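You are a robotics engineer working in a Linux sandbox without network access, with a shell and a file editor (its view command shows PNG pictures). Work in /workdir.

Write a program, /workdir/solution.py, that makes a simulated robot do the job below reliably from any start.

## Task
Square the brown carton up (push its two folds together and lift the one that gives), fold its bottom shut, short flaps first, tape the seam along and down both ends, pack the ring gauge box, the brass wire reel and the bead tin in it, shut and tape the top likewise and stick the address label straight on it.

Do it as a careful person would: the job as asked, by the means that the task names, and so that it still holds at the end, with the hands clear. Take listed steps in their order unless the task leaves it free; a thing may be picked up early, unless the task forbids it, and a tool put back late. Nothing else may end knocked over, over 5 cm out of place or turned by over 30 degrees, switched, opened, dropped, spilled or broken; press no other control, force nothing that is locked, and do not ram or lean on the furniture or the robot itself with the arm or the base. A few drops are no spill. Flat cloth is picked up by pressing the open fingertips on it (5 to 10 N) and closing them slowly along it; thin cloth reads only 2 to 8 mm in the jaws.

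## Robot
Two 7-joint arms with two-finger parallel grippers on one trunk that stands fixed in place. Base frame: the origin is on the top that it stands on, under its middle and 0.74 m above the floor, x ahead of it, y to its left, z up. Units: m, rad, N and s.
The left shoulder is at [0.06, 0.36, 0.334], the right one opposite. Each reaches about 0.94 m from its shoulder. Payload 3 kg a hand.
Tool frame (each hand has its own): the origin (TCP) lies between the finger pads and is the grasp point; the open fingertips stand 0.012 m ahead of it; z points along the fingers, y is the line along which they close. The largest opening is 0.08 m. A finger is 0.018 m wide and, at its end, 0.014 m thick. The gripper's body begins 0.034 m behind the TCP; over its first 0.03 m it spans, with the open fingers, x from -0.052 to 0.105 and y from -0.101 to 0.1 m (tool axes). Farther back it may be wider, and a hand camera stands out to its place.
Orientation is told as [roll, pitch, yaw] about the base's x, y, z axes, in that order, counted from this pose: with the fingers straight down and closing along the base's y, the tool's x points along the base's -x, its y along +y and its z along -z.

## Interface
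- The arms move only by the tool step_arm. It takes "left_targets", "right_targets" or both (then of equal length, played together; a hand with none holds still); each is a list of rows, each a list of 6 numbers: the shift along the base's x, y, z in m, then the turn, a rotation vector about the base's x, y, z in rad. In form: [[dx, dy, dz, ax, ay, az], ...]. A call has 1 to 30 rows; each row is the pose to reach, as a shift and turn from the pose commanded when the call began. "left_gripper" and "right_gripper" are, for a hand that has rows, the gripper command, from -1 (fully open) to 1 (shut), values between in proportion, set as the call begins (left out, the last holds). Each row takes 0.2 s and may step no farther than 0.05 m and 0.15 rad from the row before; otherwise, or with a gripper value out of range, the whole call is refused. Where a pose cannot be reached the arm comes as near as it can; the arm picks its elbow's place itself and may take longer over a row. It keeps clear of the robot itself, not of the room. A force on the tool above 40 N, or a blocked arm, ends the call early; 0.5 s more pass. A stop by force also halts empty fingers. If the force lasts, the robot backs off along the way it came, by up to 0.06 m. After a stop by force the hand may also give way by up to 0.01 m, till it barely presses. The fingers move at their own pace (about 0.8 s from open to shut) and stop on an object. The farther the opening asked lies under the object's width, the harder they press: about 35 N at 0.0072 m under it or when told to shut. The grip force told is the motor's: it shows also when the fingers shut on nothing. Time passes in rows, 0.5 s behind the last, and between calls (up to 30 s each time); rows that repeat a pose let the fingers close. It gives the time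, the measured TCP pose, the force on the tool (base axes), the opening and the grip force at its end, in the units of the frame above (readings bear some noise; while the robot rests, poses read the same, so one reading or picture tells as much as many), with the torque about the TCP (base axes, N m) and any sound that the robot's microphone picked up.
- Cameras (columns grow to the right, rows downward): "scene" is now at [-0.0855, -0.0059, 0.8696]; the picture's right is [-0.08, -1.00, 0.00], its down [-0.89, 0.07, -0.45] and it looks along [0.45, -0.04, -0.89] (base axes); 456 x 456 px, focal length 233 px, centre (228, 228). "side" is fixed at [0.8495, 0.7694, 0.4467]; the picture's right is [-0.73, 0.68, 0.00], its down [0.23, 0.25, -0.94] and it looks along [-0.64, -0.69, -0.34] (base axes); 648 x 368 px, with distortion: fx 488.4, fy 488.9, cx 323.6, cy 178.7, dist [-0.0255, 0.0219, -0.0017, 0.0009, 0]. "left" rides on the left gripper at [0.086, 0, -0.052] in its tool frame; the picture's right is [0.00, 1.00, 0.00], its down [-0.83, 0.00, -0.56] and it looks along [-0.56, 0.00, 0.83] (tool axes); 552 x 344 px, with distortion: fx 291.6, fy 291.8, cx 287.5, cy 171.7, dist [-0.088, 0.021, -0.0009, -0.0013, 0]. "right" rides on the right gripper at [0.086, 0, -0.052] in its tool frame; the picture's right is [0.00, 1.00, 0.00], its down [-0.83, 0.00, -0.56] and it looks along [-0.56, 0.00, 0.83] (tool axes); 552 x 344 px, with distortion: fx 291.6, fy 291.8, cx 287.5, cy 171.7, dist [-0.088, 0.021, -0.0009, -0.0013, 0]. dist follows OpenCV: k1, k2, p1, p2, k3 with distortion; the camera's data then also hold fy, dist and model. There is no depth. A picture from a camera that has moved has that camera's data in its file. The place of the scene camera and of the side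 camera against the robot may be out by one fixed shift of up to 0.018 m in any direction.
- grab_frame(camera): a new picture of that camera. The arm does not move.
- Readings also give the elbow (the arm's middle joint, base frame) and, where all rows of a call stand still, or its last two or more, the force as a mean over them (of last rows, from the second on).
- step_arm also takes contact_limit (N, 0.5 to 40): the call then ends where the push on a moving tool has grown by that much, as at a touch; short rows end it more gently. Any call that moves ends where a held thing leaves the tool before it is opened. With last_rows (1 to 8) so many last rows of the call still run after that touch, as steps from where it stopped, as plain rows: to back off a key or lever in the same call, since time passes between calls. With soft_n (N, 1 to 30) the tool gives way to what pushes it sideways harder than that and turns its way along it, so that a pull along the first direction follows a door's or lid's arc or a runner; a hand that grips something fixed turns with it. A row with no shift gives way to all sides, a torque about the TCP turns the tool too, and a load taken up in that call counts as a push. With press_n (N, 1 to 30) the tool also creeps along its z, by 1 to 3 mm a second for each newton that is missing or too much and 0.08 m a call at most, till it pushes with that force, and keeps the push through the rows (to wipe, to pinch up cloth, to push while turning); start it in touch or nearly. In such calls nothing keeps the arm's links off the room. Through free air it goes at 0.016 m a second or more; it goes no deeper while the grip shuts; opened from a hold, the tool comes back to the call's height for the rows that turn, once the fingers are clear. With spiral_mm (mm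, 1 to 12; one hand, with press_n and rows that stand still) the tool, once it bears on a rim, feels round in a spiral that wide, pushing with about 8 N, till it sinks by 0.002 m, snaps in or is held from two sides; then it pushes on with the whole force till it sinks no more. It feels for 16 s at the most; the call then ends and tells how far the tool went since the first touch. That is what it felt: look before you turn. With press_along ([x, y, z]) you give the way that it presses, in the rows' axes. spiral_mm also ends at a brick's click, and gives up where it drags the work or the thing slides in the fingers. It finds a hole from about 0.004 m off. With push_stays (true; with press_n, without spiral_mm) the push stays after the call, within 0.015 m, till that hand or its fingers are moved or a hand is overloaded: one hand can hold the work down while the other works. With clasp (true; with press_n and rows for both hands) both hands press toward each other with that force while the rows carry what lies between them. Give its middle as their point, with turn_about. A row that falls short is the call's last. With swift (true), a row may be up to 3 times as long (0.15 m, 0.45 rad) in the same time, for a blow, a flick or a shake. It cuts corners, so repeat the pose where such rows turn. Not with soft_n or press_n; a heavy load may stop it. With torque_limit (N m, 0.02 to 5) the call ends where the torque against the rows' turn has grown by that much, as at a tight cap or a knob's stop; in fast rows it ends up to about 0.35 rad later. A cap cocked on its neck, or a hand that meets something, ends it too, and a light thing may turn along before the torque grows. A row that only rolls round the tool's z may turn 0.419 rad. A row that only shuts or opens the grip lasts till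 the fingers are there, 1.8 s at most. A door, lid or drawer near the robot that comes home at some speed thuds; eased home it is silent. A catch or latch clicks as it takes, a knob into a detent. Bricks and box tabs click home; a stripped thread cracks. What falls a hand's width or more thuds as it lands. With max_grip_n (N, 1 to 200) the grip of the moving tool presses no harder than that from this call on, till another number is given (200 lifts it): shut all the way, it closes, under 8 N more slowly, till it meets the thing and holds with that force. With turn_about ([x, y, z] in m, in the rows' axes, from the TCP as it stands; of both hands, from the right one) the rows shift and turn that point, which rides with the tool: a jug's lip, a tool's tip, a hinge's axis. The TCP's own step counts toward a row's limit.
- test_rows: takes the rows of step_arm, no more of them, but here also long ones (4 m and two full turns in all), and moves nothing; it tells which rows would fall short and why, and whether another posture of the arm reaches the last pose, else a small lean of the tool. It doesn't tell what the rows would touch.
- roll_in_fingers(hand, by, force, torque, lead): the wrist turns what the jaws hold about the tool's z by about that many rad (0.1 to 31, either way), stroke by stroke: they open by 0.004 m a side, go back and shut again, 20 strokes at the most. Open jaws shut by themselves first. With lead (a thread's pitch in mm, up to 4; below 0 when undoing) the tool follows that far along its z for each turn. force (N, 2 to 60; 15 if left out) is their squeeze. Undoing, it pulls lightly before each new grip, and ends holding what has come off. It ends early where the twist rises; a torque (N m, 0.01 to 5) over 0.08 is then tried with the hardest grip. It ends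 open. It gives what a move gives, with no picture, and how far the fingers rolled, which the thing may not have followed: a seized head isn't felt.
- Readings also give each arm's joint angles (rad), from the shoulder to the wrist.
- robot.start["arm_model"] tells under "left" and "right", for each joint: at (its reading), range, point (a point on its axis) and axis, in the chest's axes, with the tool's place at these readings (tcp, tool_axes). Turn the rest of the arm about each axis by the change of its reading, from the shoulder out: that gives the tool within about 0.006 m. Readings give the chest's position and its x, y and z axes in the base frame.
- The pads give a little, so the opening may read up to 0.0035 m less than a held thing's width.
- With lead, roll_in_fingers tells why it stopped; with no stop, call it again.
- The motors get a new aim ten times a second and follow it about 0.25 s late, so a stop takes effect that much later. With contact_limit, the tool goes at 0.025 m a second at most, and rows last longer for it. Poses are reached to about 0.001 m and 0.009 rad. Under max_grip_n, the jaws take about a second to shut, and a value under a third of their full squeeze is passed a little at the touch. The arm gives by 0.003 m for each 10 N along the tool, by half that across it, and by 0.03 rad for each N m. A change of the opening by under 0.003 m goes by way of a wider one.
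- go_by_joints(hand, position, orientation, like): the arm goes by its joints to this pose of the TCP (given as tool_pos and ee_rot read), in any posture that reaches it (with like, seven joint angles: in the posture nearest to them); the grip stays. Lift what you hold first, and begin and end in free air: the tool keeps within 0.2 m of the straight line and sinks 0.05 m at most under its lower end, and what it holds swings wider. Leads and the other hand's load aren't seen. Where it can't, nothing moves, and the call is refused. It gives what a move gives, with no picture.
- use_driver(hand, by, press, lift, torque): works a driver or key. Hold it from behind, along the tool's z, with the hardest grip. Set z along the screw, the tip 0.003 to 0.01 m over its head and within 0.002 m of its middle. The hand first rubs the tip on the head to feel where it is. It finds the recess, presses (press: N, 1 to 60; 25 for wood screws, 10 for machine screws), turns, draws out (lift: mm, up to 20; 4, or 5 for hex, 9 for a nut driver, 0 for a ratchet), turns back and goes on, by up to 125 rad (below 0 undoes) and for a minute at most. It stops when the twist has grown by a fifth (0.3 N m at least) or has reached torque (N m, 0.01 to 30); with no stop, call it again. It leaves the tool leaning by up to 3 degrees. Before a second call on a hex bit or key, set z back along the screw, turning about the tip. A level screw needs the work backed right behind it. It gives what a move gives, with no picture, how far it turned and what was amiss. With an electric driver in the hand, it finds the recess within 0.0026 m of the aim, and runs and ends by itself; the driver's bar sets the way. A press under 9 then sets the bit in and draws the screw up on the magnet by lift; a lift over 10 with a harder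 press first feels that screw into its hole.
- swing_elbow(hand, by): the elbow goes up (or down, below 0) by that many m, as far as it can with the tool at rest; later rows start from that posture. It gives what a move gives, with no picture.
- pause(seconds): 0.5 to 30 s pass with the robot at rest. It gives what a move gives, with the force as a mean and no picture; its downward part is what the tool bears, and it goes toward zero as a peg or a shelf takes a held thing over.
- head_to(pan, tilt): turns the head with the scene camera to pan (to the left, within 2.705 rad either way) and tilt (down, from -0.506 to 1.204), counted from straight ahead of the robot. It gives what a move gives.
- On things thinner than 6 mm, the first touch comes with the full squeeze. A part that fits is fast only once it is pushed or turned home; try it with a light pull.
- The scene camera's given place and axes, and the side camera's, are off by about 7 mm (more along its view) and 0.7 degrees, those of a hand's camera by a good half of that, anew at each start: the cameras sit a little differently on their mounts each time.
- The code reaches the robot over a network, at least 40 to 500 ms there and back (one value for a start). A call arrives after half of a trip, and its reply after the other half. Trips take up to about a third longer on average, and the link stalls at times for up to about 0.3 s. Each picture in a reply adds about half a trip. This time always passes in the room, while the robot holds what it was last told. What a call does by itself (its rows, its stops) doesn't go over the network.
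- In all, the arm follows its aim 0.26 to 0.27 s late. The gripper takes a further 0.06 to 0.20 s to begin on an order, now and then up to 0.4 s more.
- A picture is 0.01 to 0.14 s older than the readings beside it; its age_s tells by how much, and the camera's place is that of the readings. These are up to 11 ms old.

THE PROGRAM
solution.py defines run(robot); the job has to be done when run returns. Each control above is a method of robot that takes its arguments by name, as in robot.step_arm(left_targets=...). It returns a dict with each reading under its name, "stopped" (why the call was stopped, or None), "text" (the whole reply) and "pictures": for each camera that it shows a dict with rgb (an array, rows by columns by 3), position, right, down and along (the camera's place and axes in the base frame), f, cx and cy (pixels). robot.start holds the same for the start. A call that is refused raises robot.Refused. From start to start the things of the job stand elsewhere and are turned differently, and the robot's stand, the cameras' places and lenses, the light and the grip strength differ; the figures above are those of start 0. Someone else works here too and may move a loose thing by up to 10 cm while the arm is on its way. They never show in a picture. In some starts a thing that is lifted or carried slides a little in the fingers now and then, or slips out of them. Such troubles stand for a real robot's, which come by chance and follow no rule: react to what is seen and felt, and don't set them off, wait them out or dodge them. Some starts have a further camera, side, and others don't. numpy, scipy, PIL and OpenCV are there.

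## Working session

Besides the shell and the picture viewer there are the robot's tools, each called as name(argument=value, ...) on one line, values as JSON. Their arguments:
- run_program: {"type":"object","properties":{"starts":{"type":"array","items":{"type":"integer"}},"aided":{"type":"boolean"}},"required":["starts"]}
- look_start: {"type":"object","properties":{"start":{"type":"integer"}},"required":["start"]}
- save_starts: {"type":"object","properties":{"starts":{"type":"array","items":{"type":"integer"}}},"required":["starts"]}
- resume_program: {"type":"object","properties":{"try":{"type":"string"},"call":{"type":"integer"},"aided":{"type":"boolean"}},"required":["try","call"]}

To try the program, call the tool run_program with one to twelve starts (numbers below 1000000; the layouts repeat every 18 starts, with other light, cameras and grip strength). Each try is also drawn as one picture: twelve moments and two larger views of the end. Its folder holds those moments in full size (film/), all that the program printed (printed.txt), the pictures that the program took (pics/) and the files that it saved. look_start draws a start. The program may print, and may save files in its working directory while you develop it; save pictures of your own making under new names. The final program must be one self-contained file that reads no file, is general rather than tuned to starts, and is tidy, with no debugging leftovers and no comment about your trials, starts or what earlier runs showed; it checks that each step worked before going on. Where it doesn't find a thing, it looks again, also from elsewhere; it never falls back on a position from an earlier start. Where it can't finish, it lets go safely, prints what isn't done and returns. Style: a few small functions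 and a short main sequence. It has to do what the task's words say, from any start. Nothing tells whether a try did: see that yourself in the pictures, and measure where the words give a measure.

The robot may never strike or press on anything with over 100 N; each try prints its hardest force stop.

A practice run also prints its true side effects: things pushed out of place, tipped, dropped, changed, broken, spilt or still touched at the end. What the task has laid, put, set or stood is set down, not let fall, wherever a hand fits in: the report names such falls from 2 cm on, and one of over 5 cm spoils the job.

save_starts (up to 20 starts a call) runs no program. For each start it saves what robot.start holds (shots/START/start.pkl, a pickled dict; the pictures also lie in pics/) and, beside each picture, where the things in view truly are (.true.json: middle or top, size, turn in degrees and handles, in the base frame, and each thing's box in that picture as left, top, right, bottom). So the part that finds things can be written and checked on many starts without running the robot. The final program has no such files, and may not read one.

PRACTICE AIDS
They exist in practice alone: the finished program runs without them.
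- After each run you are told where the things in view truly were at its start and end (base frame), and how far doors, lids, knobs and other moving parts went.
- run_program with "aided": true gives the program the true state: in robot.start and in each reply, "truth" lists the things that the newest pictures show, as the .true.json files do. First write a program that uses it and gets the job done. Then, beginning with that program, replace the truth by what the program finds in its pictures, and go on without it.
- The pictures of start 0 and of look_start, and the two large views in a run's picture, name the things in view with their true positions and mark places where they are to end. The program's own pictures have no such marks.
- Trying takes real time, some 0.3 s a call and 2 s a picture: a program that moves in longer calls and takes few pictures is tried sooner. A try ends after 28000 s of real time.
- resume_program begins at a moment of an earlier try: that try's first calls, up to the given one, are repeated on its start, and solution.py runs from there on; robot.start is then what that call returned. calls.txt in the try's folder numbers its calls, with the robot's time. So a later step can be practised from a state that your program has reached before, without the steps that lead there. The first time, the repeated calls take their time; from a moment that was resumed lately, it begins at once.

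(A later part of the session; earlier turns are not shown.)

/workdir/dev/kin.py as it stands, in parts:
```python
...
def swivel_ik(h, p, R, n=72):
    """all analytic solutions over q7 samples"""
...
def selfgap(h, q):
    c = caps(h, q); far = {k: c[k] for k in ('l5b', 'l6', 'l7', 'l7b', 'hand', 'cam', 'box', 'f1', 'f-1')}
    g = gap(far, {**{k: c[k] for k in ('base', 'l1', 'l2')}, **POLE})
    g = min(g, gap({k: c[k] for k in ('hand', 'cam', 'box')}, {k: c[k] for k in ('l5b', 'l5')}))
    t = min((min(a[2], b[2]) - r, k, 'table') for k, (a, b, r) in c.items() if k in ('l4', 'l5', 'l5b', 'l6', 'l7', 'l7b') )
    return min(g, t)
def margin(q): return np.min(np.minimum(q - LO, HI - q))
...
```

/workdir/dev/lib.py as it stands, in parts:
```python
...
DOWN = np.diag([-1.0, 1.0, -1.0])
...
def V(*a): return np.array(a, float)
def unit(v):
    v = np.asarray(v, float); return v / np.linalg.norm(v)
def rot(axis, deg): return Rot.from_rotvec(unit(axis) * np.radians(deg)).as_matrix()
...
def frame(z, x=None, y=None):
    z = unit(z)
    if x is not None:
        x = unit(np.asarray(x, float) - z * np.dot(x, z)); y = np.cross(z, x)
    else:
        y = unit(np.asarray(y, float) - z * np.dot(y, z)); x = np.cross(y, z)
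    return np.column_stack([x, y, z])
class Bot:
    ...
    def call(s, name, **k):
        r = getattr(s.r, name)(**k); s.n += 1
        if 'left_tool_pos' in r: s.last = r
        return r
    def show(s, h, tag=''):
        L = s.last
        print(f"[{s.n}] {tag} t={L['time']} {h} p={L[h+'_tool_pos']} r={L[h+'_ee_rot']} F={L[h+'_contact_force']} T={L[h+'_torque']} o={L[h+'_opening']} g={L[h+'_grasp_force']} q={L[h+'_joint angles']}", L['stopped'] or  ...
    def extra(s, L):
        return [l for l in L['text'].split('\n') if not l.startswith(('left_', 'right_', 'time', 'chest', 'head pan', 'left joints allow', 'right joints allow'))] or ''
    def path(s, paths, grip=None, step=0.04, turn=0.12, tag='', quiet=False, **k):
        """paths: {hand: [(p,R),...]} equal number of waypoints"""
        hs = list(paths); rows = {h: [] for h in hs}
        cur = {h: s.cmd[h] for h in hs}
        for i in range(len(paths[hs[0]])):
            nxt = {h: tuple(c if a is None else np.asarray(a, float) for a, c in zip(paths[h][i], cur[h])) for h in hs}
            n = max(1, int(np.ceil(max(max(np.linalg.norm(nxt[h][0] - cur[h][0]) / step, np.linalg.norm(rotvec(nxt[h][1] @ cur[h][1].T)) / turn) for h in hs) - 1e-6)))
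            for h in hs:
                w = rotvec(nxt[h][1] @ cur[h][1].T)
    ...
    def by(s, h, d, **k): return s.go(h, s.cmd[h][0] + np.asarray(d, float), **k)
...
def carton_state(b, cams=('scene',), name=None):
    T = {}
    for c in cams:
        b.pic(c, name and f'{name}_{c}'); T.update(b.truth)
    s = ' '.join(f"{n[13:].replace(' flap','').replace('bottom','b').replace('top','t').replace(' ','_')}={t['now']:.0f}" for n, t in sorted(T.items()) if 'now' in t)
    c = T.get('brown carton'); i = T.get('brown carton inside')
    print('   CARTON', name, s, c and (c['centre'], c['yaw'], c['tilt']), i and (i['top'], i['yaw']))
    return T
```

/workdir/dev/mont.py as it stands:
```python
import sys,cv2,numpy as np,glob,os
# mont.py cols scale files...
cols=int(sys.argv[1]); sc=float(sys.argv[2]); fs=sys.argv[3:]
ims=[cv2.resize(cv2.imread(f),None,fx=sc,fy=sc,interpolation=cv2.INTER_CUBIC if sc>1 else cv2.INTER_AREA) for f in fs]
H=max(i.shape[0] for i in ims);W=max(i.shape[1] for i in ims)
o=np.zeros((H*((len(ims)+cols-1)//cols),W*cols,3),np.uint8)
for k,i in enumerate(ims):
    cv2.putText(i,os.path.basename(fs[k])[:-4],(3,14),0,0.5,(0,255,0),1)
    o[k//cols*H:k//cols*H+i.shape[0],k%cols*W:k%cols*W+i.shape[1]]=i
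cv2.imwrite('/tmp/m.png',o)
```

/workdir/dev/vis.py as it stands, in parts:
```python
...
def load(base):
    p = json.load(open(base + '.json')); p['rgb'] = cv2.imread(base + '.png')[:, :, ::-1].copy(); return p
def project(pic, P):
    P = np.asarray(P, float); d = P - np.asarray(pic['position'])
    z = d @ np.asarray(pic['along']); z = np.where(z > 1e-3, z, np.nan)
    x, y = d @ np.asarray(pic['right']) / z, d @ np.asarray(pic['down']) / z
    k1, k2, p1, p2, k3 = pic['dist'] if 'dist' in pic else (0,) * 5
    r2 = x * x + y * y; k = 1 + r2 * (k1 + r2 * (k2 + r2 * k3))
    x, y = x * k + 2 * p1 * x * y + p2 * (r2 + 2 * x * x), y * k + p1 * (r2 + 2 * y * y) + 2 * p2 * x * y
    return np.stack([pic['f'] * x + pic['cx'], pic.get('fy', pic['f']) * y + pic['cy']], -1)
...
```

```bash
cd /workdir/runs/006_start0; grep -v CARTON printed.txt | sed "s/\['stops.*//" | cut -c1-230 | head -22; python3 ../../dev/mont.py 3 1 h0.png h1.png h2.png h3.png a_side.png b4_side.png
```

```text
[2]  t=5.0 right p=[0.5499, -0.1581, 0.3723] r=[0.0, -0.97, 1.574] F=[1.1, 0.0, 1.2] T=[0.0, 0.06, 0.06] o=0.0802 g=0.0 q=[-0.026, -0.115, 0.147, 2.253, 1.107, 1.185, -2.011]  
[4]  t=8.9 left p=[0.5498, 0.1497, 0.2501] r=[0.002, -0.005, 1.572] F=[0.2, 0.3, 0.8] T=[0.02, 0.0, 0.03] o=0.08 g=0.0 q=[0.307, 0.058, 0.099, 2.222, -0.012, 0.866, 1.988]  
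[6]  t=11.1 left p=[0.5509, -0.0295, 0.2997] r=[0.0, 0.0, 1.574] F=[0.0, 0.8, 0.6] T=[0.03, 0.01, 0.03] o=0.0 g=27.5 q=[1.337, 0.347, -0.745, 1.799, 0.26, 1.098, 2.077]  
[8]  t=15.0 left p=[0.5495, -0.0297, 0.3001] r=[0.0, 0.002, -0.002] F=[-0.4, -0.1, -0.4] T=[-0.02, 0.01, -0.01] o=0.0 g=26.9 q=[1.162, 0.3, -0.541, 1.805, 0.175, 1.086, 0.557]  
[11]  t=21.3 right p=[0.3506, 0.0009, 0.2007] r=[-0.005, 0.002, 1.574] F=[0.1, -0.2, 0.2] T=[-0.02, 0.01, -0.03] o=0.0802 g=0.0 q=[0.061, -0.065, 0.838, 2.503, 0.07, 0.682, -0.73]  
[12]  t=23.4 left p=[0.2785, 0.4157, 0.0299] r=[-0.004, 0.527, -0.003] F=[0.3, 0.5, 0.2] T=[-0.02, 0.04, 0.02] o=0.0 g=27.4 q=[0.731, 0.286, -0.785, 2.873, 0.278, 0.616, -0.361]  
[12]  t=23.4 right p=[0.2697, 0.0003, 0.0293] r=[0.002, 0.002, 1.571] F=[0.4, -0.5, 0.6] T=[0.0, 0.02, 0.0] o=0.0 g=27.1 q=[0.421, 0.421, 0.468, 2.574, -0.785, 0.264, 0.049]  
[13]  t=25.1 left p=[0.2782, 0.4151, 0.015] r=[-0.003, 0.523, -0.004] F=[0.6, -0.4, 2.4] T=[-0.01, -0.02, 0.03] o=0.0 g=27.0 q=[0.667, 0.353, -0.688, 2.855, 0.368, 0.576, -0.421] stopped in row 1 (left hand): the force on the tool
[14]  t=26.0 left p=[0.2793, 0.4154, 0.017] r=[-0.003, 0.523, -0.002] F=[-0.4, 0.2, 0.4] T=[-0.03, 0.0, 0.0] o=0.0 g=27.3 q=[0.674, 0.344, -0.7, 2.855, 0.356, 0.583, -0.412]  
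[15]  t=27.7 right p=[0.2707, 0.0015, 0.0125] r=[0.0, 0.0, 1.571] F=[-0.4, -0.2, -0.9] T=[-0.02, -0.02, 0.03] o=0.0 g=0.1 q=[0.483, 0.473, 0.393, 2.545, -0.853, 0.236, 0.106] stopped in row 1 (right hand): the force on the tool pa
[16]  t=28.6 right p=[0.2705, 0.0015, 0.0137] r=[0.0, 0.0, 1.571] F=[0.5, -0.1, -0.3] T=[0.01, 0.0, 0.0] o=0.0 g=0.1 q=[0.48, 0.469, 0.398, 2.546, -0.85, 0.236, 0.103]  
[17]  t=29.5 right p=[0.2695, 0.0195, 0.0133] r=[0.0, 0.002, 1.571] F=[-0.2, 0.0, -0.9] T=[0.0, 0.01, 0.0] o=0.0 g=0.0 q=[0.496, 0.496, 0.417, 2.501, -0.824, 0.267, 0.103]  
[18]  t=31.6 left p=[0.2794, 0.4011, 0.017] r=[-0.003, 0.523, -0.002] F=[0.6, 1.3, 0.1] T=[0.0, 0.03, -0.02] o=0.0 g=27.1 q=[0.691, 0.332, -0.674, 2.861, 0.37, 0.585, -0.38] stopped in row 7 (left hand): the force on the tool chan
[20]  t=33.2 left p=[0.2785, 0.4007, 0.0275] r=[-0.002, 0.523, -0.002] F=[-0.2, 1.9, -0.5] T=[0.02, -0.01, 0.0] o=0.0 g=27.4 q=[0.733, 0.281, -0.737, 2.876, 0.302, 0.609, -0.333]  
[20]  t=33.2 right p=[0.2695, 0.0192, 0.0132] r=[0.0, 0.002, 1.571] F=[-0.9, -1.6, -0.4] T=[-0.04, 0.01, 0.0] o=0.0 g=0.1 q=[0.496, 0.494, 0.415, 2.503, -0.826, 0.265, 0.105]  
[22]  t=34.8 left p=[0.2792, 0.3992, 0.037] r=[-0.002, 0.523, -0.002] F=[0.4, 2.8, -0.1] T=[0.03, 0.02, -0.01] o=0.0 g=27.5 q=[0.77, 0.227, -0.796, 2.889, 0.229, 0.634, -0.278]  
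[22]  t=34.8 right p=[0.2698, 0.0183, 0.0131] r=[0.0, 0.002, 1.571] F=[-0.7, -2.9, 0.8] T=[-0.04, 0.01, -0.05] o=0.0 g=0.1 q=[0.496, 0.492, 0.415, 2.505, -0.827, 0.264, 0.105]  
[24]  t=36.6 left p=[0.2785, 0.3964, 0.053] r=[0.0, 0.524, -0.002] F=[-0.3, 2.1, -2.0] T=[0.05, 0.0, 0.0] o=0.0 g=27.2 q=[0.819, 0.127, -0.887, 2.908, 0.084, 0.679, -0.171]  
[24]  t=36.6 right p=[0.2707, 0.0166, 0.0138] r=[0.0, 0.004, 1.569] F=[0.9, -8.3, 2.7] T=[-0.01, 0.01, 0.0] o=0.0 g=0.0 q=[0.49, 0.49, 0.417, 2.508, -0.824, 0.267, 0.101]  
[26]  t=38.4 left p=[0.2791, 0.3911, 0.069] r=[-0.003, 0.524, -0.002] F=[0.2, -0.1, 0.0] T=[0.01, -0.03, -0.02] o=0.0 g=27.3 q=[0.829, 0.01, -0.937, 2.918, -0.066, 0.74, -0.051]  
[26]  t=38.4 right p=[0.2698, 0.0189, 0.0131] r=[0.0, 0.0, 1.571] F=[-0.4, -0.7, -0.1] T=[0.05, -0.01, 0.03] o=0.0 g=0.0 q=[0.496, 0.494, 0.415, 2.503, -0.827, 0.264, 0.105]  
[28]  t=40.6 left p=[0.2796, 0.3804, 0.0922] r=[-0.003, 0.524, -0.002] F=[-0.1, 0.3, -0.8] T=[0.02, -0.03, -0.02] o=0.0 g=27.1 q=[0.785, -0.148, -0.916, 2.923, -0.218, 0.846, 0.093]  
```

View /tmp/m.png

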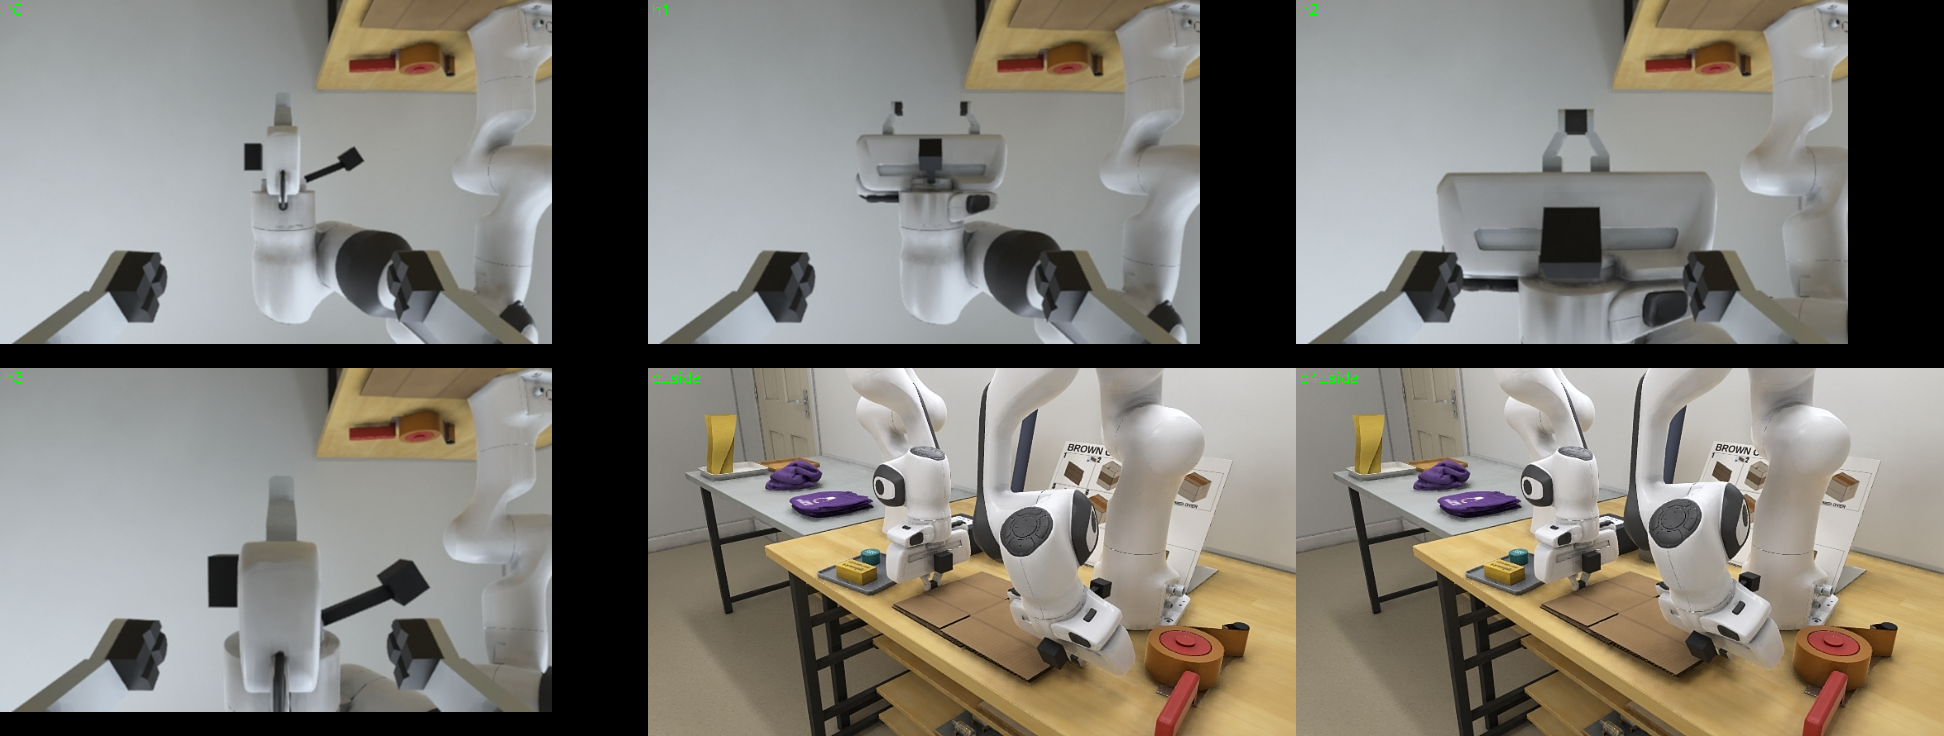

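```bash
cd /workdir/runs/006_start0; grep CARTON printed.txt | cut -c1-200|head -5; grep -o "stopped in row.*" printed.txt | cut -c1-330; cd ../../dev; python3 - <<'E'
from vis import *
def sil(name,tcp,res=0.0005):
    p=load('../runs/006_start0/'+name)
    zs,xs=np.meshgrid(np.arange(0.26,-0.03,-res),np.arange(-0.13,0.13,res),indexing='ij')
    P=np.stack([tcp[0]+xs,np.full_like(xs,tcp[1]),tcp[2]+zs],-1)
    uv=np.nan_to_num(project(p,P),nan=-9).astype(np.float32)
    o=cv2.remap(p['rgb'],uv[...,0]-.5,uv[...,1]-.5,cv2.INTER_CUBIC)[:,:,::-1].copy()
    for x in np.arange(-0.12,0.13,.01):
        for z in np.arange(-0.02,0.26,.01): cv2.circle(o,(int((x+.13)/res),int((.26-z)/res)),2 if (round(x*100)%5==0 and round(z*100)%5==0) else 0,(255,0,0),-1)
    return o
b=cv2.resize(cv2.imread('../runs/006_start0/b14_side.png')[150:330,220:500],None,fx=2,fy=2); b=np.vstack([b,np.zeros((580-b.shape[0],b.shape[1],3),np.uint8)])
cv2.imwrite('/tmp/m.png',np.hstack([sil('h0',(.55,.15,.25)),sil('h2',(.551,-.03,.3))[:580],b]))
E
```

```text
   CARTON a back_b=0 back_t=0 back_wall=178 front_b=0 front_t=0 left_b=0 left_t=0 left_wall=2 right_b=-0 None ([0.298, 0.133, 0.079], 90.0)
   CARTON b4 back_b=0 back_t=0 back_wall=178 front_b=0 front_t=0 left_b=0 left_t=0 left_wall=2 right_b=-0 None ([0.298, 0.131, 0.081], 90.0)
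   CARTON b8 back_b=0 back_t=0 back_wall=178 front_b=0 front_t=0 left_b=0 left_t=0 left_wall=2 right_b=-0 None ([0.298, 0.128, 0.084], 90.0)
   CARTON b14 back_b=0 back_t=3 back_wall=178 front_b=0 front_t=1 left_b=0 left_t=-0 left_wall=2 right_b=-0 right_wall=2 None ([0.298, 0.124, 0.087], 90.0)
   CARTON b20 back_b=0 back_t=0 back_wall=178 front_b=0 front_t=1 left_b=0 left_t=-0 left_wall=2 right_b=-0 right_wall=2 None ([0.298, 0.133, 0.079], 90.0)
stopped in row 1 (left hand): the force on the tool changed by as much as was asked; the commanded pose now lies on the row's line, as far along as the tool got ["stopped in row 1 (left hand): the force on the tool changed by as much as was asked; the commanded pose now lies on the row's line, as far along as the tool got"]
stopped in row 1 (right hand): the force on the tool passed its limit at 40 N (the readings are from after the stop); the commanded pose is now the measured one ['stops so far: 1, the hardest at 40 N', 'stopped in row 1 (right hand): the force on the tool passed its limit at 40 N (the readings are from after the stop); the comma
stopped in row 7 (left hand): the force on the tool changed by as much as was asked; the commanded pose now lies on the row's line, as far along as the tool got ['stops so far: 1, the hardest at 40 N', "stopped in row 7 (left hand): the force on the tool changed by as much as was asked; the commanded pose now lies on the row's lTraceback (most recent call last):
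  File "<stdin>", line 12, in <module>
    return _nx.concatenate(arrs, 1, dtype=dtype, casting=casting)
           ~~~~~~~~~~~~~~~^^^^^^^^^^^^^^^^^^^^^^^^^^^^^^^^^^^^^^^
ValueError: all the input array dimensions except for the concatenation axis must match exactly, but along dimension 0, the array at index 0 has size 581 and the array at index 1 has size 580
```

View /tmp/m.png

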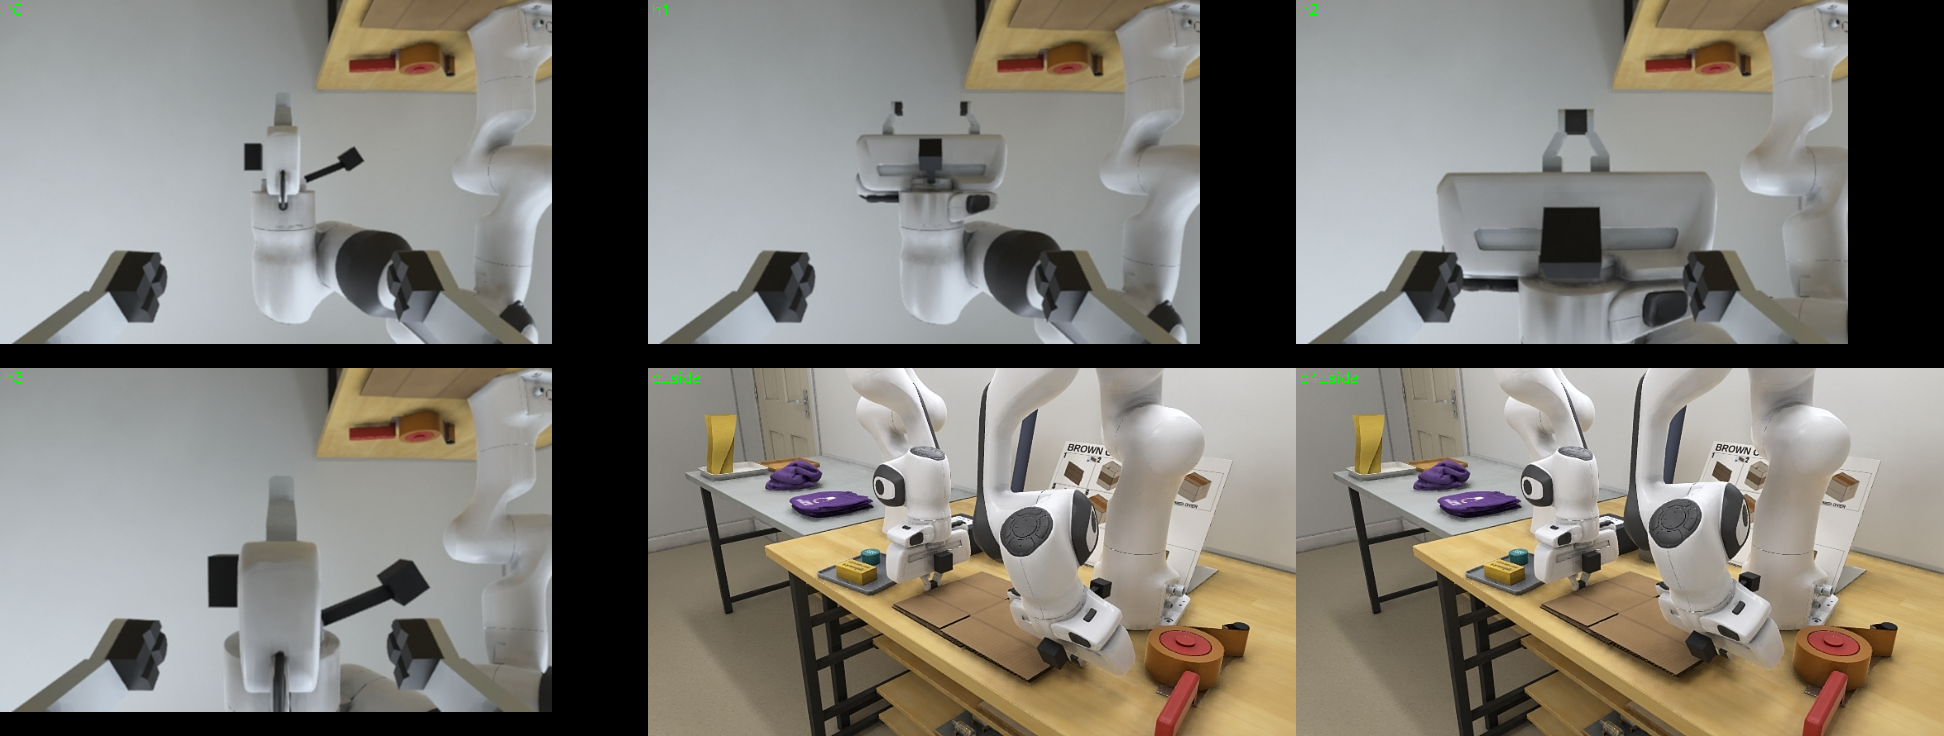

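```bash
cd /workdir/dev; rm /tmp/m.png; python3 - <<'E'
from vis import *
def sil(name,tcp,res=0.0005):
    p=load('../runs/006_start0/'+name)
    zs,xs=np.meshgrid(np.arange(0.26,-0.03,-res),np.arange(-0.13,0.13,res),indexing='ij')
    P=np.stack([tcp[0]+xs,np.full_like(xs,tcp[1]),tcp[2]+zs],-1)
    uv=np.nan_to_num(project(p,P),nan=-9).astype(np.float32)
    o=cv2.remap(p['rgb'],uv[...,0]-.5,uv[...,1]-.5,cv2.INTER_CUBIC)[:,:,::-1].copy()
    for x in np.arange(-0.12,0.13,.01):
        for z in np.arange(-0.02,0.26,.01): cv2.circle(o,(int((x+.13)/res),int((.26-z)/res)),2 if (round(x*100)%5==0 and round(z*100)%5==0) else 0,(255,0,0),-1)
    return o[:580]
cv2.imwrite('/tmp/m.png',np.hstack([sil('h0',(.55,.15,.25)),sil('h2',(.551,-.03,.3))]))
E
cd ..; python3 - <<'E'
s=open('dev/lib.py').read()
a=s.index("    def show(s"); b=s.index("    def path(s")
s=s[:a]+'''    def show(s, h, tag=''):
        L = s.last; f = lambda k, n: np.round(L[h + k], n).tolist()
        why = (L['stopped'] or '').split(';')[0].replace('the force on the tool ', '').replace(' (the readings are from after the stop)', '')[:90]
        print(f"[{s.n}] {tag} {h[0].upper()} p={f('_tool_pos', 4)} r={f('_ee_rot', 2)} F={f('_contact_force', 1)} T={f('_torque', 2)} o={L[h+'_opening']} q={f('_joint angles', 1)}".replace(', ', ' '), why, s.extra(L))
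    def extra(s, L):
        return ' '.join(l[:200] for l in L['text'].split('\\n') if not l.startswith(('left_', 'right_', 'time', 'chest', 'head pan', 'left joints allow', 'right joints allow', 'stops so far', 'stopped')))
'''+s[b:]
s=s.replace("""        if 'left_tool_pos' in r: s.last = r""","""        if 'left_tool_pos' in r:
            s.last = r
            with open('q.log', 'a') as f: f.write(json.dumps([s.n, name, r['left_joint angles'], r['right_joint angles']]) + '\\n')""")
s=s.replace("print('   CARTON', name, s,","print('   CARTON', name, s.replace('_wall','').replace('_',''),")
open('dev/lib.py','w').write(s)
E
cat > solution.py <<'E'
import sys; sys.path.insert(0,'/workdir/dev')
from lib import *
def run(robot):
    b=Bot(robot)
    RL=rot(Y,30)@DOWN; RR=frame(V(0,0,-1),x=V(0,-1,0))
    b.path({'left':[(V(0.4,0.4,0.25),RL),(V(0.27,0.415,0.15),None),(V(0.265,0.415,0.03),None)],'right':[(V(0.35,0.0,0.2),RR),(V(0.26,0.0,0.15),None),(V(0.26,0.0,0.03),None)]},grip={'left':0.0,'right':0.0})
    b.path({'left':[(V(0.265,0.415,0.0165),None),(V(0.265,0.405,0.0165),None)],'right':[(V(0.26,0.0,0.0135),None),(V(0.26,0.021,0.0135),None)]},step=0.01)
    b.path({'left':[(None,None)]*10,'right':[(None,None)]*10},clasp=True,press_n=25)
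    carton_state(b,('side',),'a')
    last=0
    for th in (4,10,20,30,40,50):
        t=np.radians(th); d=V(0,-0.15*(np.cos(last)-np.cos(t)),0.15*(np.sin(t)-np.sin(last))); last=t
        k=dict(clasp=True,press_n=25) if th<=10 else {}
        b.path({'left':[(b.cmd['left'][0]+d,None)],'right':[(None,None)]},step=0.005,**k)
        carton_state(b,('side',),f'b{th}')
    b.by('left',V(0,0.06,0.03),step=0.01)
    carton_state(b,('side',),'c')
E
```

```text
(no output)
```

run_program(starts=[0], aided=true)

```text
start 0: the program ran to its end; ended at 25 s after 18 calls; force stops 1, the hardest at 42 N; side effects: none; picture: runs/007_start0/film.png
truly, at the start (base frame, m): ring gauge box middle [0.359, -0.137, 0.019], turned -79.0 degrees; brown carton inside top [0.299, 0.135, 0.079], turned 90.0 degrees; brass wire reel middle [0.268, -0.113, 0.017], turned -79.0 degrees; bead tin middle [0.284, -0.197, 0.018], turned -79.0 degrees; address label middle [0.08, -0.13, 0.075], turned 90.0 degrees; brown carton back bottom flap middle [0.343, 0.285, 0.011], turned to 0.0 degrees (shut 90.0, open 0.0); brown carton front bottom flap middle [0.343, 0.135, 0.002], turned to 0.0 degrees (shut 90.0, open 0.0); brown carton left bottom flap middle [0.339, 0.105, 0.008], turned to 0.0 degrees (shut 90.0, open 0.0); brown carton right bottom flap middle [0.339, 0.315, 0.004], turned to -0.0 degrees (shut 90.0, open 0.0); brown carton back wall middle [0.254, 0.285, 0.011], turned to 178.0 degrees (shut 90.0, open 0.0); brown carton left wall middle [0.254, 0.105, 0.008], turned to 2.0 degrees (shut 90.0, open 0.0); brown carton right wall middle [0.254, 0.315, 0.004], turned to 2.0 degrees (shut 90.0, open 0.0)
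truly, at the end (base frame, m): brown carton middle [0.254, 0.134, 0.002], turned 90.0 degrees; ring gauge box middle [0.359, -0.137, 0.019], turned -79.0 degrees; brown carton inside top [0.298, 0.134, 0.079], turned 90.0 degrees; brass wire reel middle [0.268, -0.113, 0.017], turned -79.0 degrees; bead tin middle [0.284, -0.197, 0.018], turned -79.0 degrees; address label middle [0.08, -0.13, 0.075], turned 90.0 degrees; brown carton left wall middle [0.254, 0.104, 0.008], turned to 2.0 degrees (shut 90.0, open 0.0); brown carton left bottom flap middle [0.339, 0.104, 0.008], turned to 0.0 degrees (shut 90.0, open 0.0); brown carton left top flap middle [0.169, 0.104, 0.009], turned to -1.1 degrees (shut 90.0, open 0.0); brown carton front bottom flap middle [0.343, 0.134, 0.002], turned to 0.1 degrees (shut 90.0, open 0.0); brown carton front top flap middle [0.165, 0.134, 0.002], turned to 1.0 degrees (shut 90.0, open 0.0); brown carton right wall middle [0.254, 0.315, 0.004], turned to 2.0 degrees (shut 90.0, open 0.0); picking tray middle [0.315, -0.146, 0.006], turned -79.0 degrees; red tape gun middle [0.214, 0.54, 0.029], turned -170.0 degrees; brown carton back wall middle [0.254, 0.284, 0.011], turned to 178.0 degrees (shut 90.0, open 0.0); brown carton right bottom flap middle [0.339, 0.314, 0.004], turned to 0.1 degrees (shut 90.0, open 0.0)
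truly, parts that move: brown carton back bottom flap turns from 90 (shut) to 0 (open) degrees: 0 at the start, 0 to 0 on the way, 0 at the end; brown carton front bottom flap turns from 90 (shut) to 0 (open) degrees: 0 at the start, 0 to 0.1 on the way, 0.1 at the end; brown carton left bottom flap turns from 90 (shut) to 0 (open) degrees: 0 at the start, 0 to 0 on the way, 0 at the end; brown carton right bottom flap turns from 90 (shut) to 0 (open) degrees: -0 at the start, -0 to 0.1 on the way, 0.1 at the end; brown carton back wall turns from 90 (shut) to 0 (open) degrees: 178 at the start, 169.2 to 178 on the way, 178 at the end; brown carton left wall turns from 90 (shut) to 0 (open) degrees: 2 at the start, 2 to 10.8 on the way, 2 at the end; brown carton right wall turns from 90 (shut) to 0 (open) degrees: 2 at the start, 2 to 2.1 on the way, 2 at the end; brown carton left top flap turns from 90 (shut) to 0 (open) degrees: 0 at the start, -1.1 to 0 on the way, -1.1 at the end
-0.5 0.2 -0.1]  
   CARTON b4 backb=0 backt=0 back=174 frontb=0 frontt=0 leftb=0 leftt=0 left=6 rightb=-0 None ([0.299, 0.134, 0.079], 90.0)
[7]  L p=[0.2656 0.3988 0.042] r=[0.0 0.52 0.0] F=[0.4 26.3 -4.0] T=[0.21 -0.03 -0.1] o=0.0 q=[0.0 0.1 -0.1 2.9 -0.1 0.6 -0.0]  
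[7]  R p=[0.2599 0.021 0.0132] r=[0.0 0.01 1.57] F=[-0.1 -25.5 7.6] T=[-0.1 -0.05 0.0] o=0.0 q=[0.7 0.4 0.2 2.5 -0.5 0.2 -0.1]  
   CARTON b10 backb=0 backt=3 back=169 frontb=0 frontt=0 leftb=0 leftt=0 left=11 rightb=-0 None ([0.299, 0.134, 0.079], 90.0)
[9]  L p=[0.2648 0.3968 0.0551] r=[0.01 0.51 0.0] F=[0.6 -0.1 -0.9] T=[-0.02 0.0 -0.01] o=0.0 q=[0.0 0.0 -0.1 3.0 -0.1 0.7 -0.0] stopped in row 5 (left hand): passed its limit at 42 N 
[9]  R p=[0.2596 0.0205 0.0135] r=[0.0 0.02 1.57] F=[-0.1 -0.8 -0.5] T=[0.0 0.0 0.0] o=0.0 q=[0.7 0.4 0.2 2.5 -0.5 0.2 -0.1] stopped in row 5 (left hand): passed its limit at 42 N 
   CARTON b20 backb=0 backt=0 back=178 frontb=0 frontt=1 leftb=0 leftt=-1 left=2 rightb=0 right=2 None ([0.298, 0.134, 0.079], 90.0)
[11]  L p=[0.2647 0.3866 0.0784] r=[0.01 0.51 0.0] F=[-0.5 0.2 -0.8] T=[0.0 -0.03 0.01] o=0.0 q=[0.0 -0.1 -0.1 3.0 -0.1 0.8 -0.0]  
[11]  R p=[0.2597 0.0205 0.0138] r=[0.0 0.02 1.57] F=[-0.2 -0.3 0.0] T=[0.01 0.02 0.01] o=0.0 q=[0.7 0.4 0.2 2.5 -0.5 0.2 -0.1]  
   CARTON b30 backb=0 backt=0 back=178 frontb=0 frontt=1 leftb=0 leftt=-1 left=2 rightb=0 rightt=-0 right=2 None ([0.298, 0.134, 0.079], 90.0)
[13]  L p=[0.2643 0.3715 0.0999] r=[0.01 0.51 0.0] F=[0.1 -0.2 0.3] T=[-0.01 -0.01 0.01] o=0.0 q=[0.1 -0.2 -0.1 3.0 -0.1 0.8 0.0]  
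[13]  R p=[0.2597 0.0205 0.0138] r=[0.0 0.02 1.57] F=[-0.4 0.6 -0.1] T=[0.01 0.0 -0.01] o=0.0 q=[0.7 0.4 0.2 2.5 -0.5 0.2 -0.1]  
   CARTON b40 backb=0 backt=0 back=178 frontb=0 frontt=1 leftb=0 leftt=-1 left=2 rightb=0 rightt=-0 right=2 None ([0.298, 0.134, 0.079], 90.0)
[15]  L p=[0.2643 0.3523 0.1186] r=[0.01 0.51 0.0] F=[-0.7 -0.8 -0.5] T=[0.02 -0.01 -0.01] o=0.0 q=[0.1 -0.3 -0.1 3.0 -0.0 0.9 0.0]  
[15]  R p=[0.2597 0.0205 0.0138] r=[0.0 0.02 1.57] F=[-0.5 0.8 -0.3] T=[0.03 -0.01 0.01] o=0.0 q=[0.7 0.4 0.2 2.5 -0.5 0.2 -0.1]  
   CARTON b50 backb=0 backt=0 back=178 frontb=0 frontt=1 leftb=0 leftt=-1 left=2 rightb=0 rightt=-0 right=2 None ([0.298, 0.134, 0.079], 90.0)
[17]  L p=[0.2642 0.413 0.1483] r=[0.01 0.51 0.01] F=[0.2 0.2 -0.9] T=[-0.01 0.01 0.02] o=0.0 q=[-0.1 -0.4 -0.2 3.0 -0.2 1.1 -0.1]  
   CARTON c back=178 frontb=0 frontt=1 leftb=0 leftt=-1 left=2 rightb=0 rightt=-0 right=2 None ([0.298, 0.134, 0.079], 90.0)
```

View /tmp/m.png

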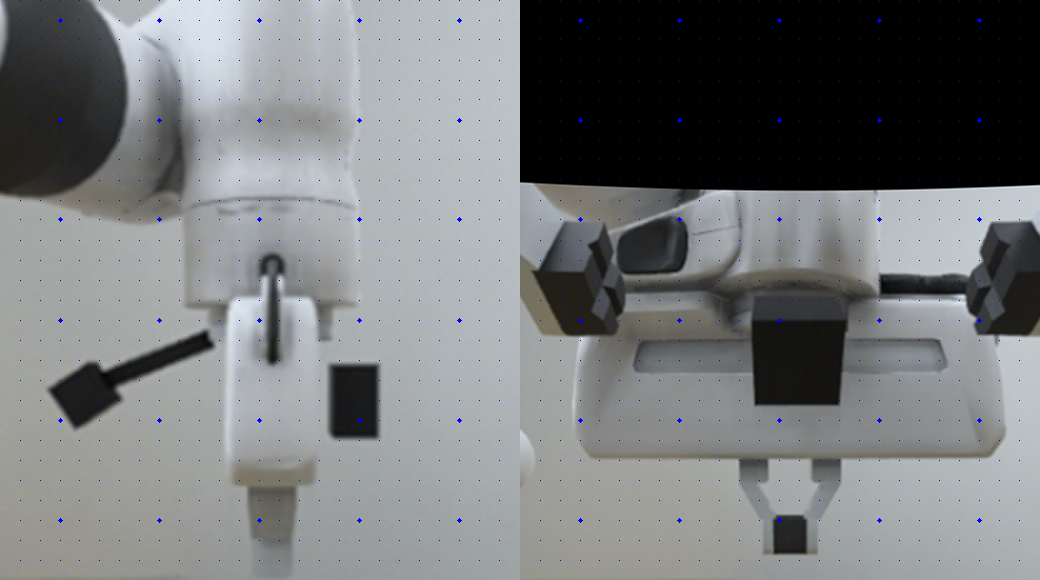

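```bash
cd /workdir
cat > solution.py <<'E'
import sys; sys.path.insert(0,'/workdir/dev')
from lib import *
def run(robot):
    b=Bot(robot)
    RL=rot(Y,30)@DOWN; RR=frame(V(0,0,-1),x=V(0,-1,0))
    b.path({'left':[(V(0.45,0.45,0.25),RL)]*3,'right':[(V(0.35,0.0,0.2),RR),(V(0.254,0.17,0.15),None),(V(0.254,0.17,0.03),None)]},grip={'left':0.0,'right':0.06})
    b.by('right',V(0,0,-0.012),step=0.001,contact_limit=4)
    b.path({'right':[(None,None)]*5+[(b.cmd['right'][0]+V(0.04,-0.08,0),None)]},step=0.01,press_n=8)
    b.by('right',V(0,0,0.04),grip=0)
    T=carton_state(b,('side','scene'),'a'); c=T['brown carton inside']['top']; o=V(c[0]-0.299,c[1]-0.135,0)
    b.path({'left':[(o+V(0.27,0.415,0.15),None),(o+V(0.265,0.415,0.03),None)],'right':[(o+V(0.26,0.0,0.08),None),(o+V(0.26,0.0,0.03),None)]},grip={'left':0.0,'right':0.0})
    b.path({'left':[(o+V(0.265,0.415,0.0165),None),(o+V(0.265,0.405,0.0165),None)],'right':[(o+V(0.26,0.0,0.0135),None),(o+V(0.26,0.021,0.0135),None)]},step=0.01)
    b.path({'left':[(None,None)]*10,'right':[(None,None)]*10},clasp=True,press_n=20)
    last=0
    for th in (4,10,20,30,40,50):
        t=np.radians(th); d=V(0,-0.15*(np.cos(last)-np.cos(t)),0.15*(np.sin(t)-np.sin(last))); last=t
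        k=dict(clasp=True,press_n=20 if th<=10 else 10) if th<=20 else {}
        b.path({'left':[(b.cmd['left'][0]+d,None)],'right':[(None,None)]},step=0.005,**k)
        carton_state(b,('side',),f'b{th}')
    b.by('left',V(0,0.06,0.03),step=0.01)
    carton_state(b,('side',),'c')
E
```

```text
(no output)
```

run_program(starts=[7], aided=true)

```text
start 7: the program ran to its end; ended at 39 s after 23 calls; force stops 1, the hardest at 40 N; side effects: none; picture: runs/008_start7/film.png
truly, at the start (base frame, m): brown carton middle [0.254, 0.135, 0.002], turned 90.0 degrees; ring gauge box middle [0.279, -0.278, 0.019], turned -148.0 degrees; brown carton inside top [0.299, 0.135, 0.079], turned 90.0 degrees; brass wire reel middle [0.27, -0.184, 0.017], turned -148.0 degrees; bead tin middle [0.197, -0.229, 0.018], turned -148.0 degrees; address label middle [0.08, -0.13, 0.075], turned 90.0 degrees; brown carton front bottom flap middle [0.343, 0.135, 0.002], turned to 0.0 degrees (shut 90.0, open 0.0); brown carton left bottom flap middle [0.339, 0.105, 0.008], turned to 0.0 degrees (shut 90.0, open 0.0); brown carton back bottom flap middle [0.343, 0.285, 0.011], turned to 0.0 degrees (shut 90.0, open 0.0); brown carton left wall middle [0.254, 0.105, 0.008], turned to 2.0 degrees (shut 90.0, open 0.0)
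truly, at the end (base frame, m): brown carton middle [0.288, 0.063, 0.002], turned 91.0 degrees; ring gauge box middle [0.279, -0.278, 0.019], turned -148.0 degrees; brown carton inside top [0.333, 0.063, 0.079], turned 91.0 degrees; brass wire reel middle [0.27, -0.184, 0.017], turned -148.0 degrees; bead tin middle [0.197, -0.229, 0.018], turned -148.0 degrees; address label middle [0.08, -0.13, 0.075], turned 90.0 degrees; brown carton left wall middle [0.289, 0.03, 0.022], turned to 13.0 degrees (shut 90.0, open 0.0); brown carton left bottom flap middle [0.374, 0.032, 0.022], turned to 0.0 degrees (shut 90.0, open 0.0); brown carton left top flap middle [0.204, 0.029, 0.022], turned to 0.0 degrees (shut 90.0, open 0.0); brown carton front bottom flap middle [0.377, 0.064, 0.002], turned to 0.0 degrees (shut 90.0, open 0.0); brown carton front top flap middle [0.2, 0.061, 0.002], turned to 0.0 degrees (shut 90.0, open 0.0); brown carton back wall middle [0.286, 0.209, 0.039], turned to 167.0 degrees (shut 90.0, open 0.0); brown carton right bottom flap middle [0.37, 0.243, 0.019], turned to -0.1 degrees (shut 90.0, open 0.0); brown carton back bottom flap middle [0.375, 0.21, 0.039], turned to 0.0 degrees (shut 90.0, open 0.0); picking tray middle [0.255, -0.24, 0.006], turned -148.0 degrees; brown carton back top flap middle [0.197, 0.207, 0.039], turned to 0.0 degrees (shut 90.0, open 0.0)
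truly, parts that move: brown carton front bottom flap turns from 90 (shut) to 0 (open) degrees: 0 at the start, 0 to 0.1 on the way, 0 at the end; brown carton left bottom flap turns from 90 (shut) to 0 (open) degrees: 0 at the start, 0 to 0 on the way, 0 at the end; brown carton back bottom flap turns from 90 (shut) to 0 (open) degrees: 0 at the start, 0 to 0 on the way, 0 at the end; brown carton left wall turns from 90 (shut) to 0 (open) degrees: 2 at the start, 2 to 51.8 on the way, 13 at the end; brown carton front top flap turns from 90 (shut) to 0 (open) degrees: 0 at the start, 0 to 0.1 on the way, 0 at the end; brown carton left top flap turns from 90 (shut) to 0 (open) degrees: 0 at the start, 0 to 0 on the way, 0 at the end; brown carton back wall turns from 90 (shut) to 0 (open) degrees: 178 at the start, 128.3 to 178 on the way, 167 at the end; brown carton back top flap turns from 90 (shut) to 0 (open) degrees: 0 at the start, 0 to 0 on the way, 0 at the end
 2.8 0.1 0.6 0.0]  
[10]  R p=[0.2955 -0.0581 0.0125] r=[0.0 0.01 1.57] F=[-1.1 -19.8 6.1] T=[-0.08 0.11 0.12] o=0.0044 q=[0.6 0.4 0.2 2.7 -0.6 0.1 -0.2]  
   CARTON b4 backb=0 backt=0 back=174 frontb=0 frontt=0 leftb=0 leftt=0 left=6 rightb=-0 ([0.288, 0.055, 0.002], 91.0, 0) None
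[12]  L p=[0.2996 0.3198 0.0456] r=[0.01 0.52 0.0] F=[0.3 18.6 2.1] T=[0.18 0.01 -0.02] o=0.0 q=[0.1 0.1 0.0 2.8 0.1 0.7 0.1]  
[12]  R p=[0.2956 -0.0581 0.0124] r=[0.0 0.01 1.57] F=[-1.0 -20.8 5.5] T=[-0.1 -0.04 0.07] o=0.0044 q=[0.6 0.4 0.2 2.7 -0.6 0.1 -0.2]  
   CARTON b10 backb=0 backt=0 back=168 frontb=0 frontt=0 leftb=0 leftt=0 left=12 rightb=-0 ([0.289, 0.056, 0.002], 91.0, 0) None
[14]  L p=[0.299 0.315 0.0708] r=[0.0 0.52 0.0] F=[0.4 9.4 0.1] T=[0.08 0.01 0.03] o=0.0 q=[0.1 0.0 0.0 2.9 0.1 0.8 0.1]  
[14]  R p=[0.2957 -0.0584 0.0124] r=[0.0 0.0 1.57] F=[-1.1 -10.6 3.8] T=[-0.02 -0.01 0.09] o=0.0044 q=[0.6 0.4 0.2 2.7 -0.6 0.1 -0.2]  
   CARTON b20 backb=0 backt=0 back=162 frontb=0 frontt=0 leftb=0 leftt=0 left=18 rightb=-0 ([0.288, 0.056, 0.005], 91.0, 2) None
[16]  L p=[0.2998 0.3026 0.0952] r=[0.0 0.52 0.0] F=[0.1 5.3 0.9] T=[0.03 0.0 0.02] o=0.0 q=[0.1 -0.0 0.1 2.9 0.1 0.9 0.1]  
[16]  R p=[0.2959 -0.0577 0.0126] r=[0.0 0.0 1.57] F=[0.4 -6.8 2.1] T=[-0.06 -0.01 0.01] o=0.0044 q=[0.6 0.4 0.2 2.7 -0.6 0.1 -0.2]  
   CARTON b30 backb=0 backt=0 back=148 frontb=0 frontt=0 leftb=0 leftt=0 left=32 rightb=-0 ([0.289, 0.057, 0.002], 91.0, 0) None
[18]  L p=[0.2997 0.2877 0.1165] r=[0.0 0.52 0.0] F=[0.7 5.2 1.6] T=[0.03 0.0 0.06] o=0.0 q=[0.2 -0.1 0.1 2.8 0.2 0.9 0.1]  
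[18]  R p=[0.2959 -0.0576 0.0126] r=[0.0 0.0 1.57] F=[-0.9 -7.9 1.5] T=[-0.06 -0.04 0.03] o=0.0044 q=[0.6 0.4 0.2 2.7 -0.6 0.1 -0.2]  
   CARTON b40 backb=0 backt=0 back=137 frontb=0 frontt=0 leftb=0 leftt=0 left=43 rightb=-0 right=43 ([0.289, 0.058, 0.002], 91.0, 0) None
[20]  L p=[0.3 0.2703 0.1348] r=[0.0 0.52 0.0] F=[0.2 8.3 1.1] T=[0.13 0.01 0.04] o=0.0 q=[0.2 -0.2 0.1 2.8 0.2 1.0 0.1]  
[20]  R p=[0.296 -0.0579 0.0131] r=[0.0 -0.01 1.57] F=[-0.4 -10.4 3.4] T=[0.56 0.02 0.03] o=0.0045 q=[0.6 0.4 0.2 2.7 -0.6 0.1 -0.2]  
   CARTON b50 backb=0 backt=0 back=128 frontb=0 frontt=0 leftb=0 leftt=0 left=52 rightb=-0 right=52 ([0.289, 0.059, 0.002], 91.0, 0) None
[22]  L p=[0.2995 0.3279 0.1648] r=[0.0 0.52 -0.0] F=[0.5 0.1 0.2] T=[0.0 -0.02 0.01] o=0.0 q=[0.1 -0.3 0.0 2.8 0.1 1.1 0.1]  
   CARTON c backb=0 backt=0 back=167 frontb=0 frontt=0 leftb=0 leftt=0 left=13 rightb=-0 ([0.288, 0.063, 0.002], 91.0, 0) None
```

```bash
cd /workdir
cat >> dev/lib.py <<'E'
ROLLER = V(-0.142, 0.0455, 0); 
def gun_tool(roller, u, w, grip_u=0.06, sx=-1):
    """tool pose for gun whose roller centre is at 'roller', axes u (to handle), w (up when lying); tool x = sx*u"""
    u = unit(u); w = unit(w); G = np.column_stack([u, np.cross(w, u), w])
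    return np.asarray(roller) + G @ (V(grip_u, 0.017, 0) - ROLLER), frame(-w, x=sx * u)
E
cd dev; python3 - <<'E'
from kin import *
def show(h,p,R):
    s=[q for q in swivel_ik(h,p,R,120) if abs(q[2])<2.0 and abs(q[0])<1.9 and abs(q[4])<2.3]
    if not s: return '--'
    q=max(s,key=lambda q:min(margin(q),.3)+5*min(selfgap(h,q)[0],.04)-.03*(abs(q[0])+abs(q[2])+abs(q[4])))
    return '%s m%.2f g%.2f'%(str(np.round(q,1)).replace('  ',' '),margin(q),selfgap(h,q)[0])
u=rot(Z,10)@X
for sx in (-1,1): print('pick',sx,show('left',V(.27,.567,.029),frame(-Z,x=sx*u)))
for az in (0,30,-30):
  w=rot(Z,az)@X; m=np.cross(w,Z)
  for sx in (-1,1):
    for s,z,t in ((-.117,.12,-20),(0,.19,20),(.117,.12,60)):
        u=np.cos(np.radians(t))*Z+np.sin(np.radians(t))*m
        print(az,sx,t,show('left',*gun_tool(V(.25,.12,z)+s*m,u,w,sx=sx)))
E
```

```text
pick -1 [-0.4 0.4 -0.5 2.6 -2.3 -0.3 1.5] m0.29 g0.09
pick 1 [-0.4 0.4 -0.5 2.6 -2.3 -0.3 -1.6] m0.29 g0.09
0 -1 -20 [-1.1 0.2 1.2 2.4 0.1 2.2 -3.3] m0.34 g0.07
0 -1 20 [ 0.2 0.1 0.4 2.2 0.7 2.3 -2.2] m0.84 g0.06
0 -1 60 [-0.  1.3 1.2 1.7 0.3 1.6 -0.9] m0.46 g0.09
0 1 -20 [-0.4 0.1 0.4 2.4 0.1 2.2 -0.3] m0.60 g0.08
0 1 20 [0.4 0.1 0.2 2.2 0.8 2.3 0.9] m0.83 g0.06
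0 1 60 [0.8 0.7 0. 1.6 1. 2.1 1.7] m0.34 g0.09
30 -1 -20 [-1.5 -1.4 1.6 2.7 0.2 2.6 1.5] m0.29 g-0.02
30 -1 20 [ 0.3 -0.1 0.  2.4 1.  2.1 -2.1] m0.61 g0.07
30 -1 60 [-0.  0.8 0.7 1.8 0.9 1.6 -1.2] m0.92 g0.10
30 1 -20 [-1.5 -1.4 1.6 2.7 0.2 2.6 -1.6] m0.29 g-0.02
30 1 20 [ 0. -0.1 0.3 2.4 1.1 2.1 1. ] m0.61 g0.07
30 1 60 [ 0.7 0.7 -0.1 1.7 1.3 1.9 1.7] m0.34 g0.09
-30 -1 -20 [-0.5 0.5 0.9 2.1 -0.3 2.4 -3.3] m0.34 g0.08
-30 -1 20 [ 0.7 0.2 0.  2.  0.4 2.5 -2.4] m0.64 g0.05
-30 -1 60 [ 0.2 1.4 1.3 1.7 0.1 1.8 -0.8] m0.32 g0.09
-30 1 -20 [ 0.2 0.3 0.1 2.1 -0.2 2.3 -0.5] m0.80 g0.06
-30 1 20 [0.6 0.2 0.2 2. 0.4 2.5 0.7] m0.65 g0.05
-30 1 60 [0.8 0.7 0.4 1.7 0.6 2.1 1.7] m0.34 g0.09
```

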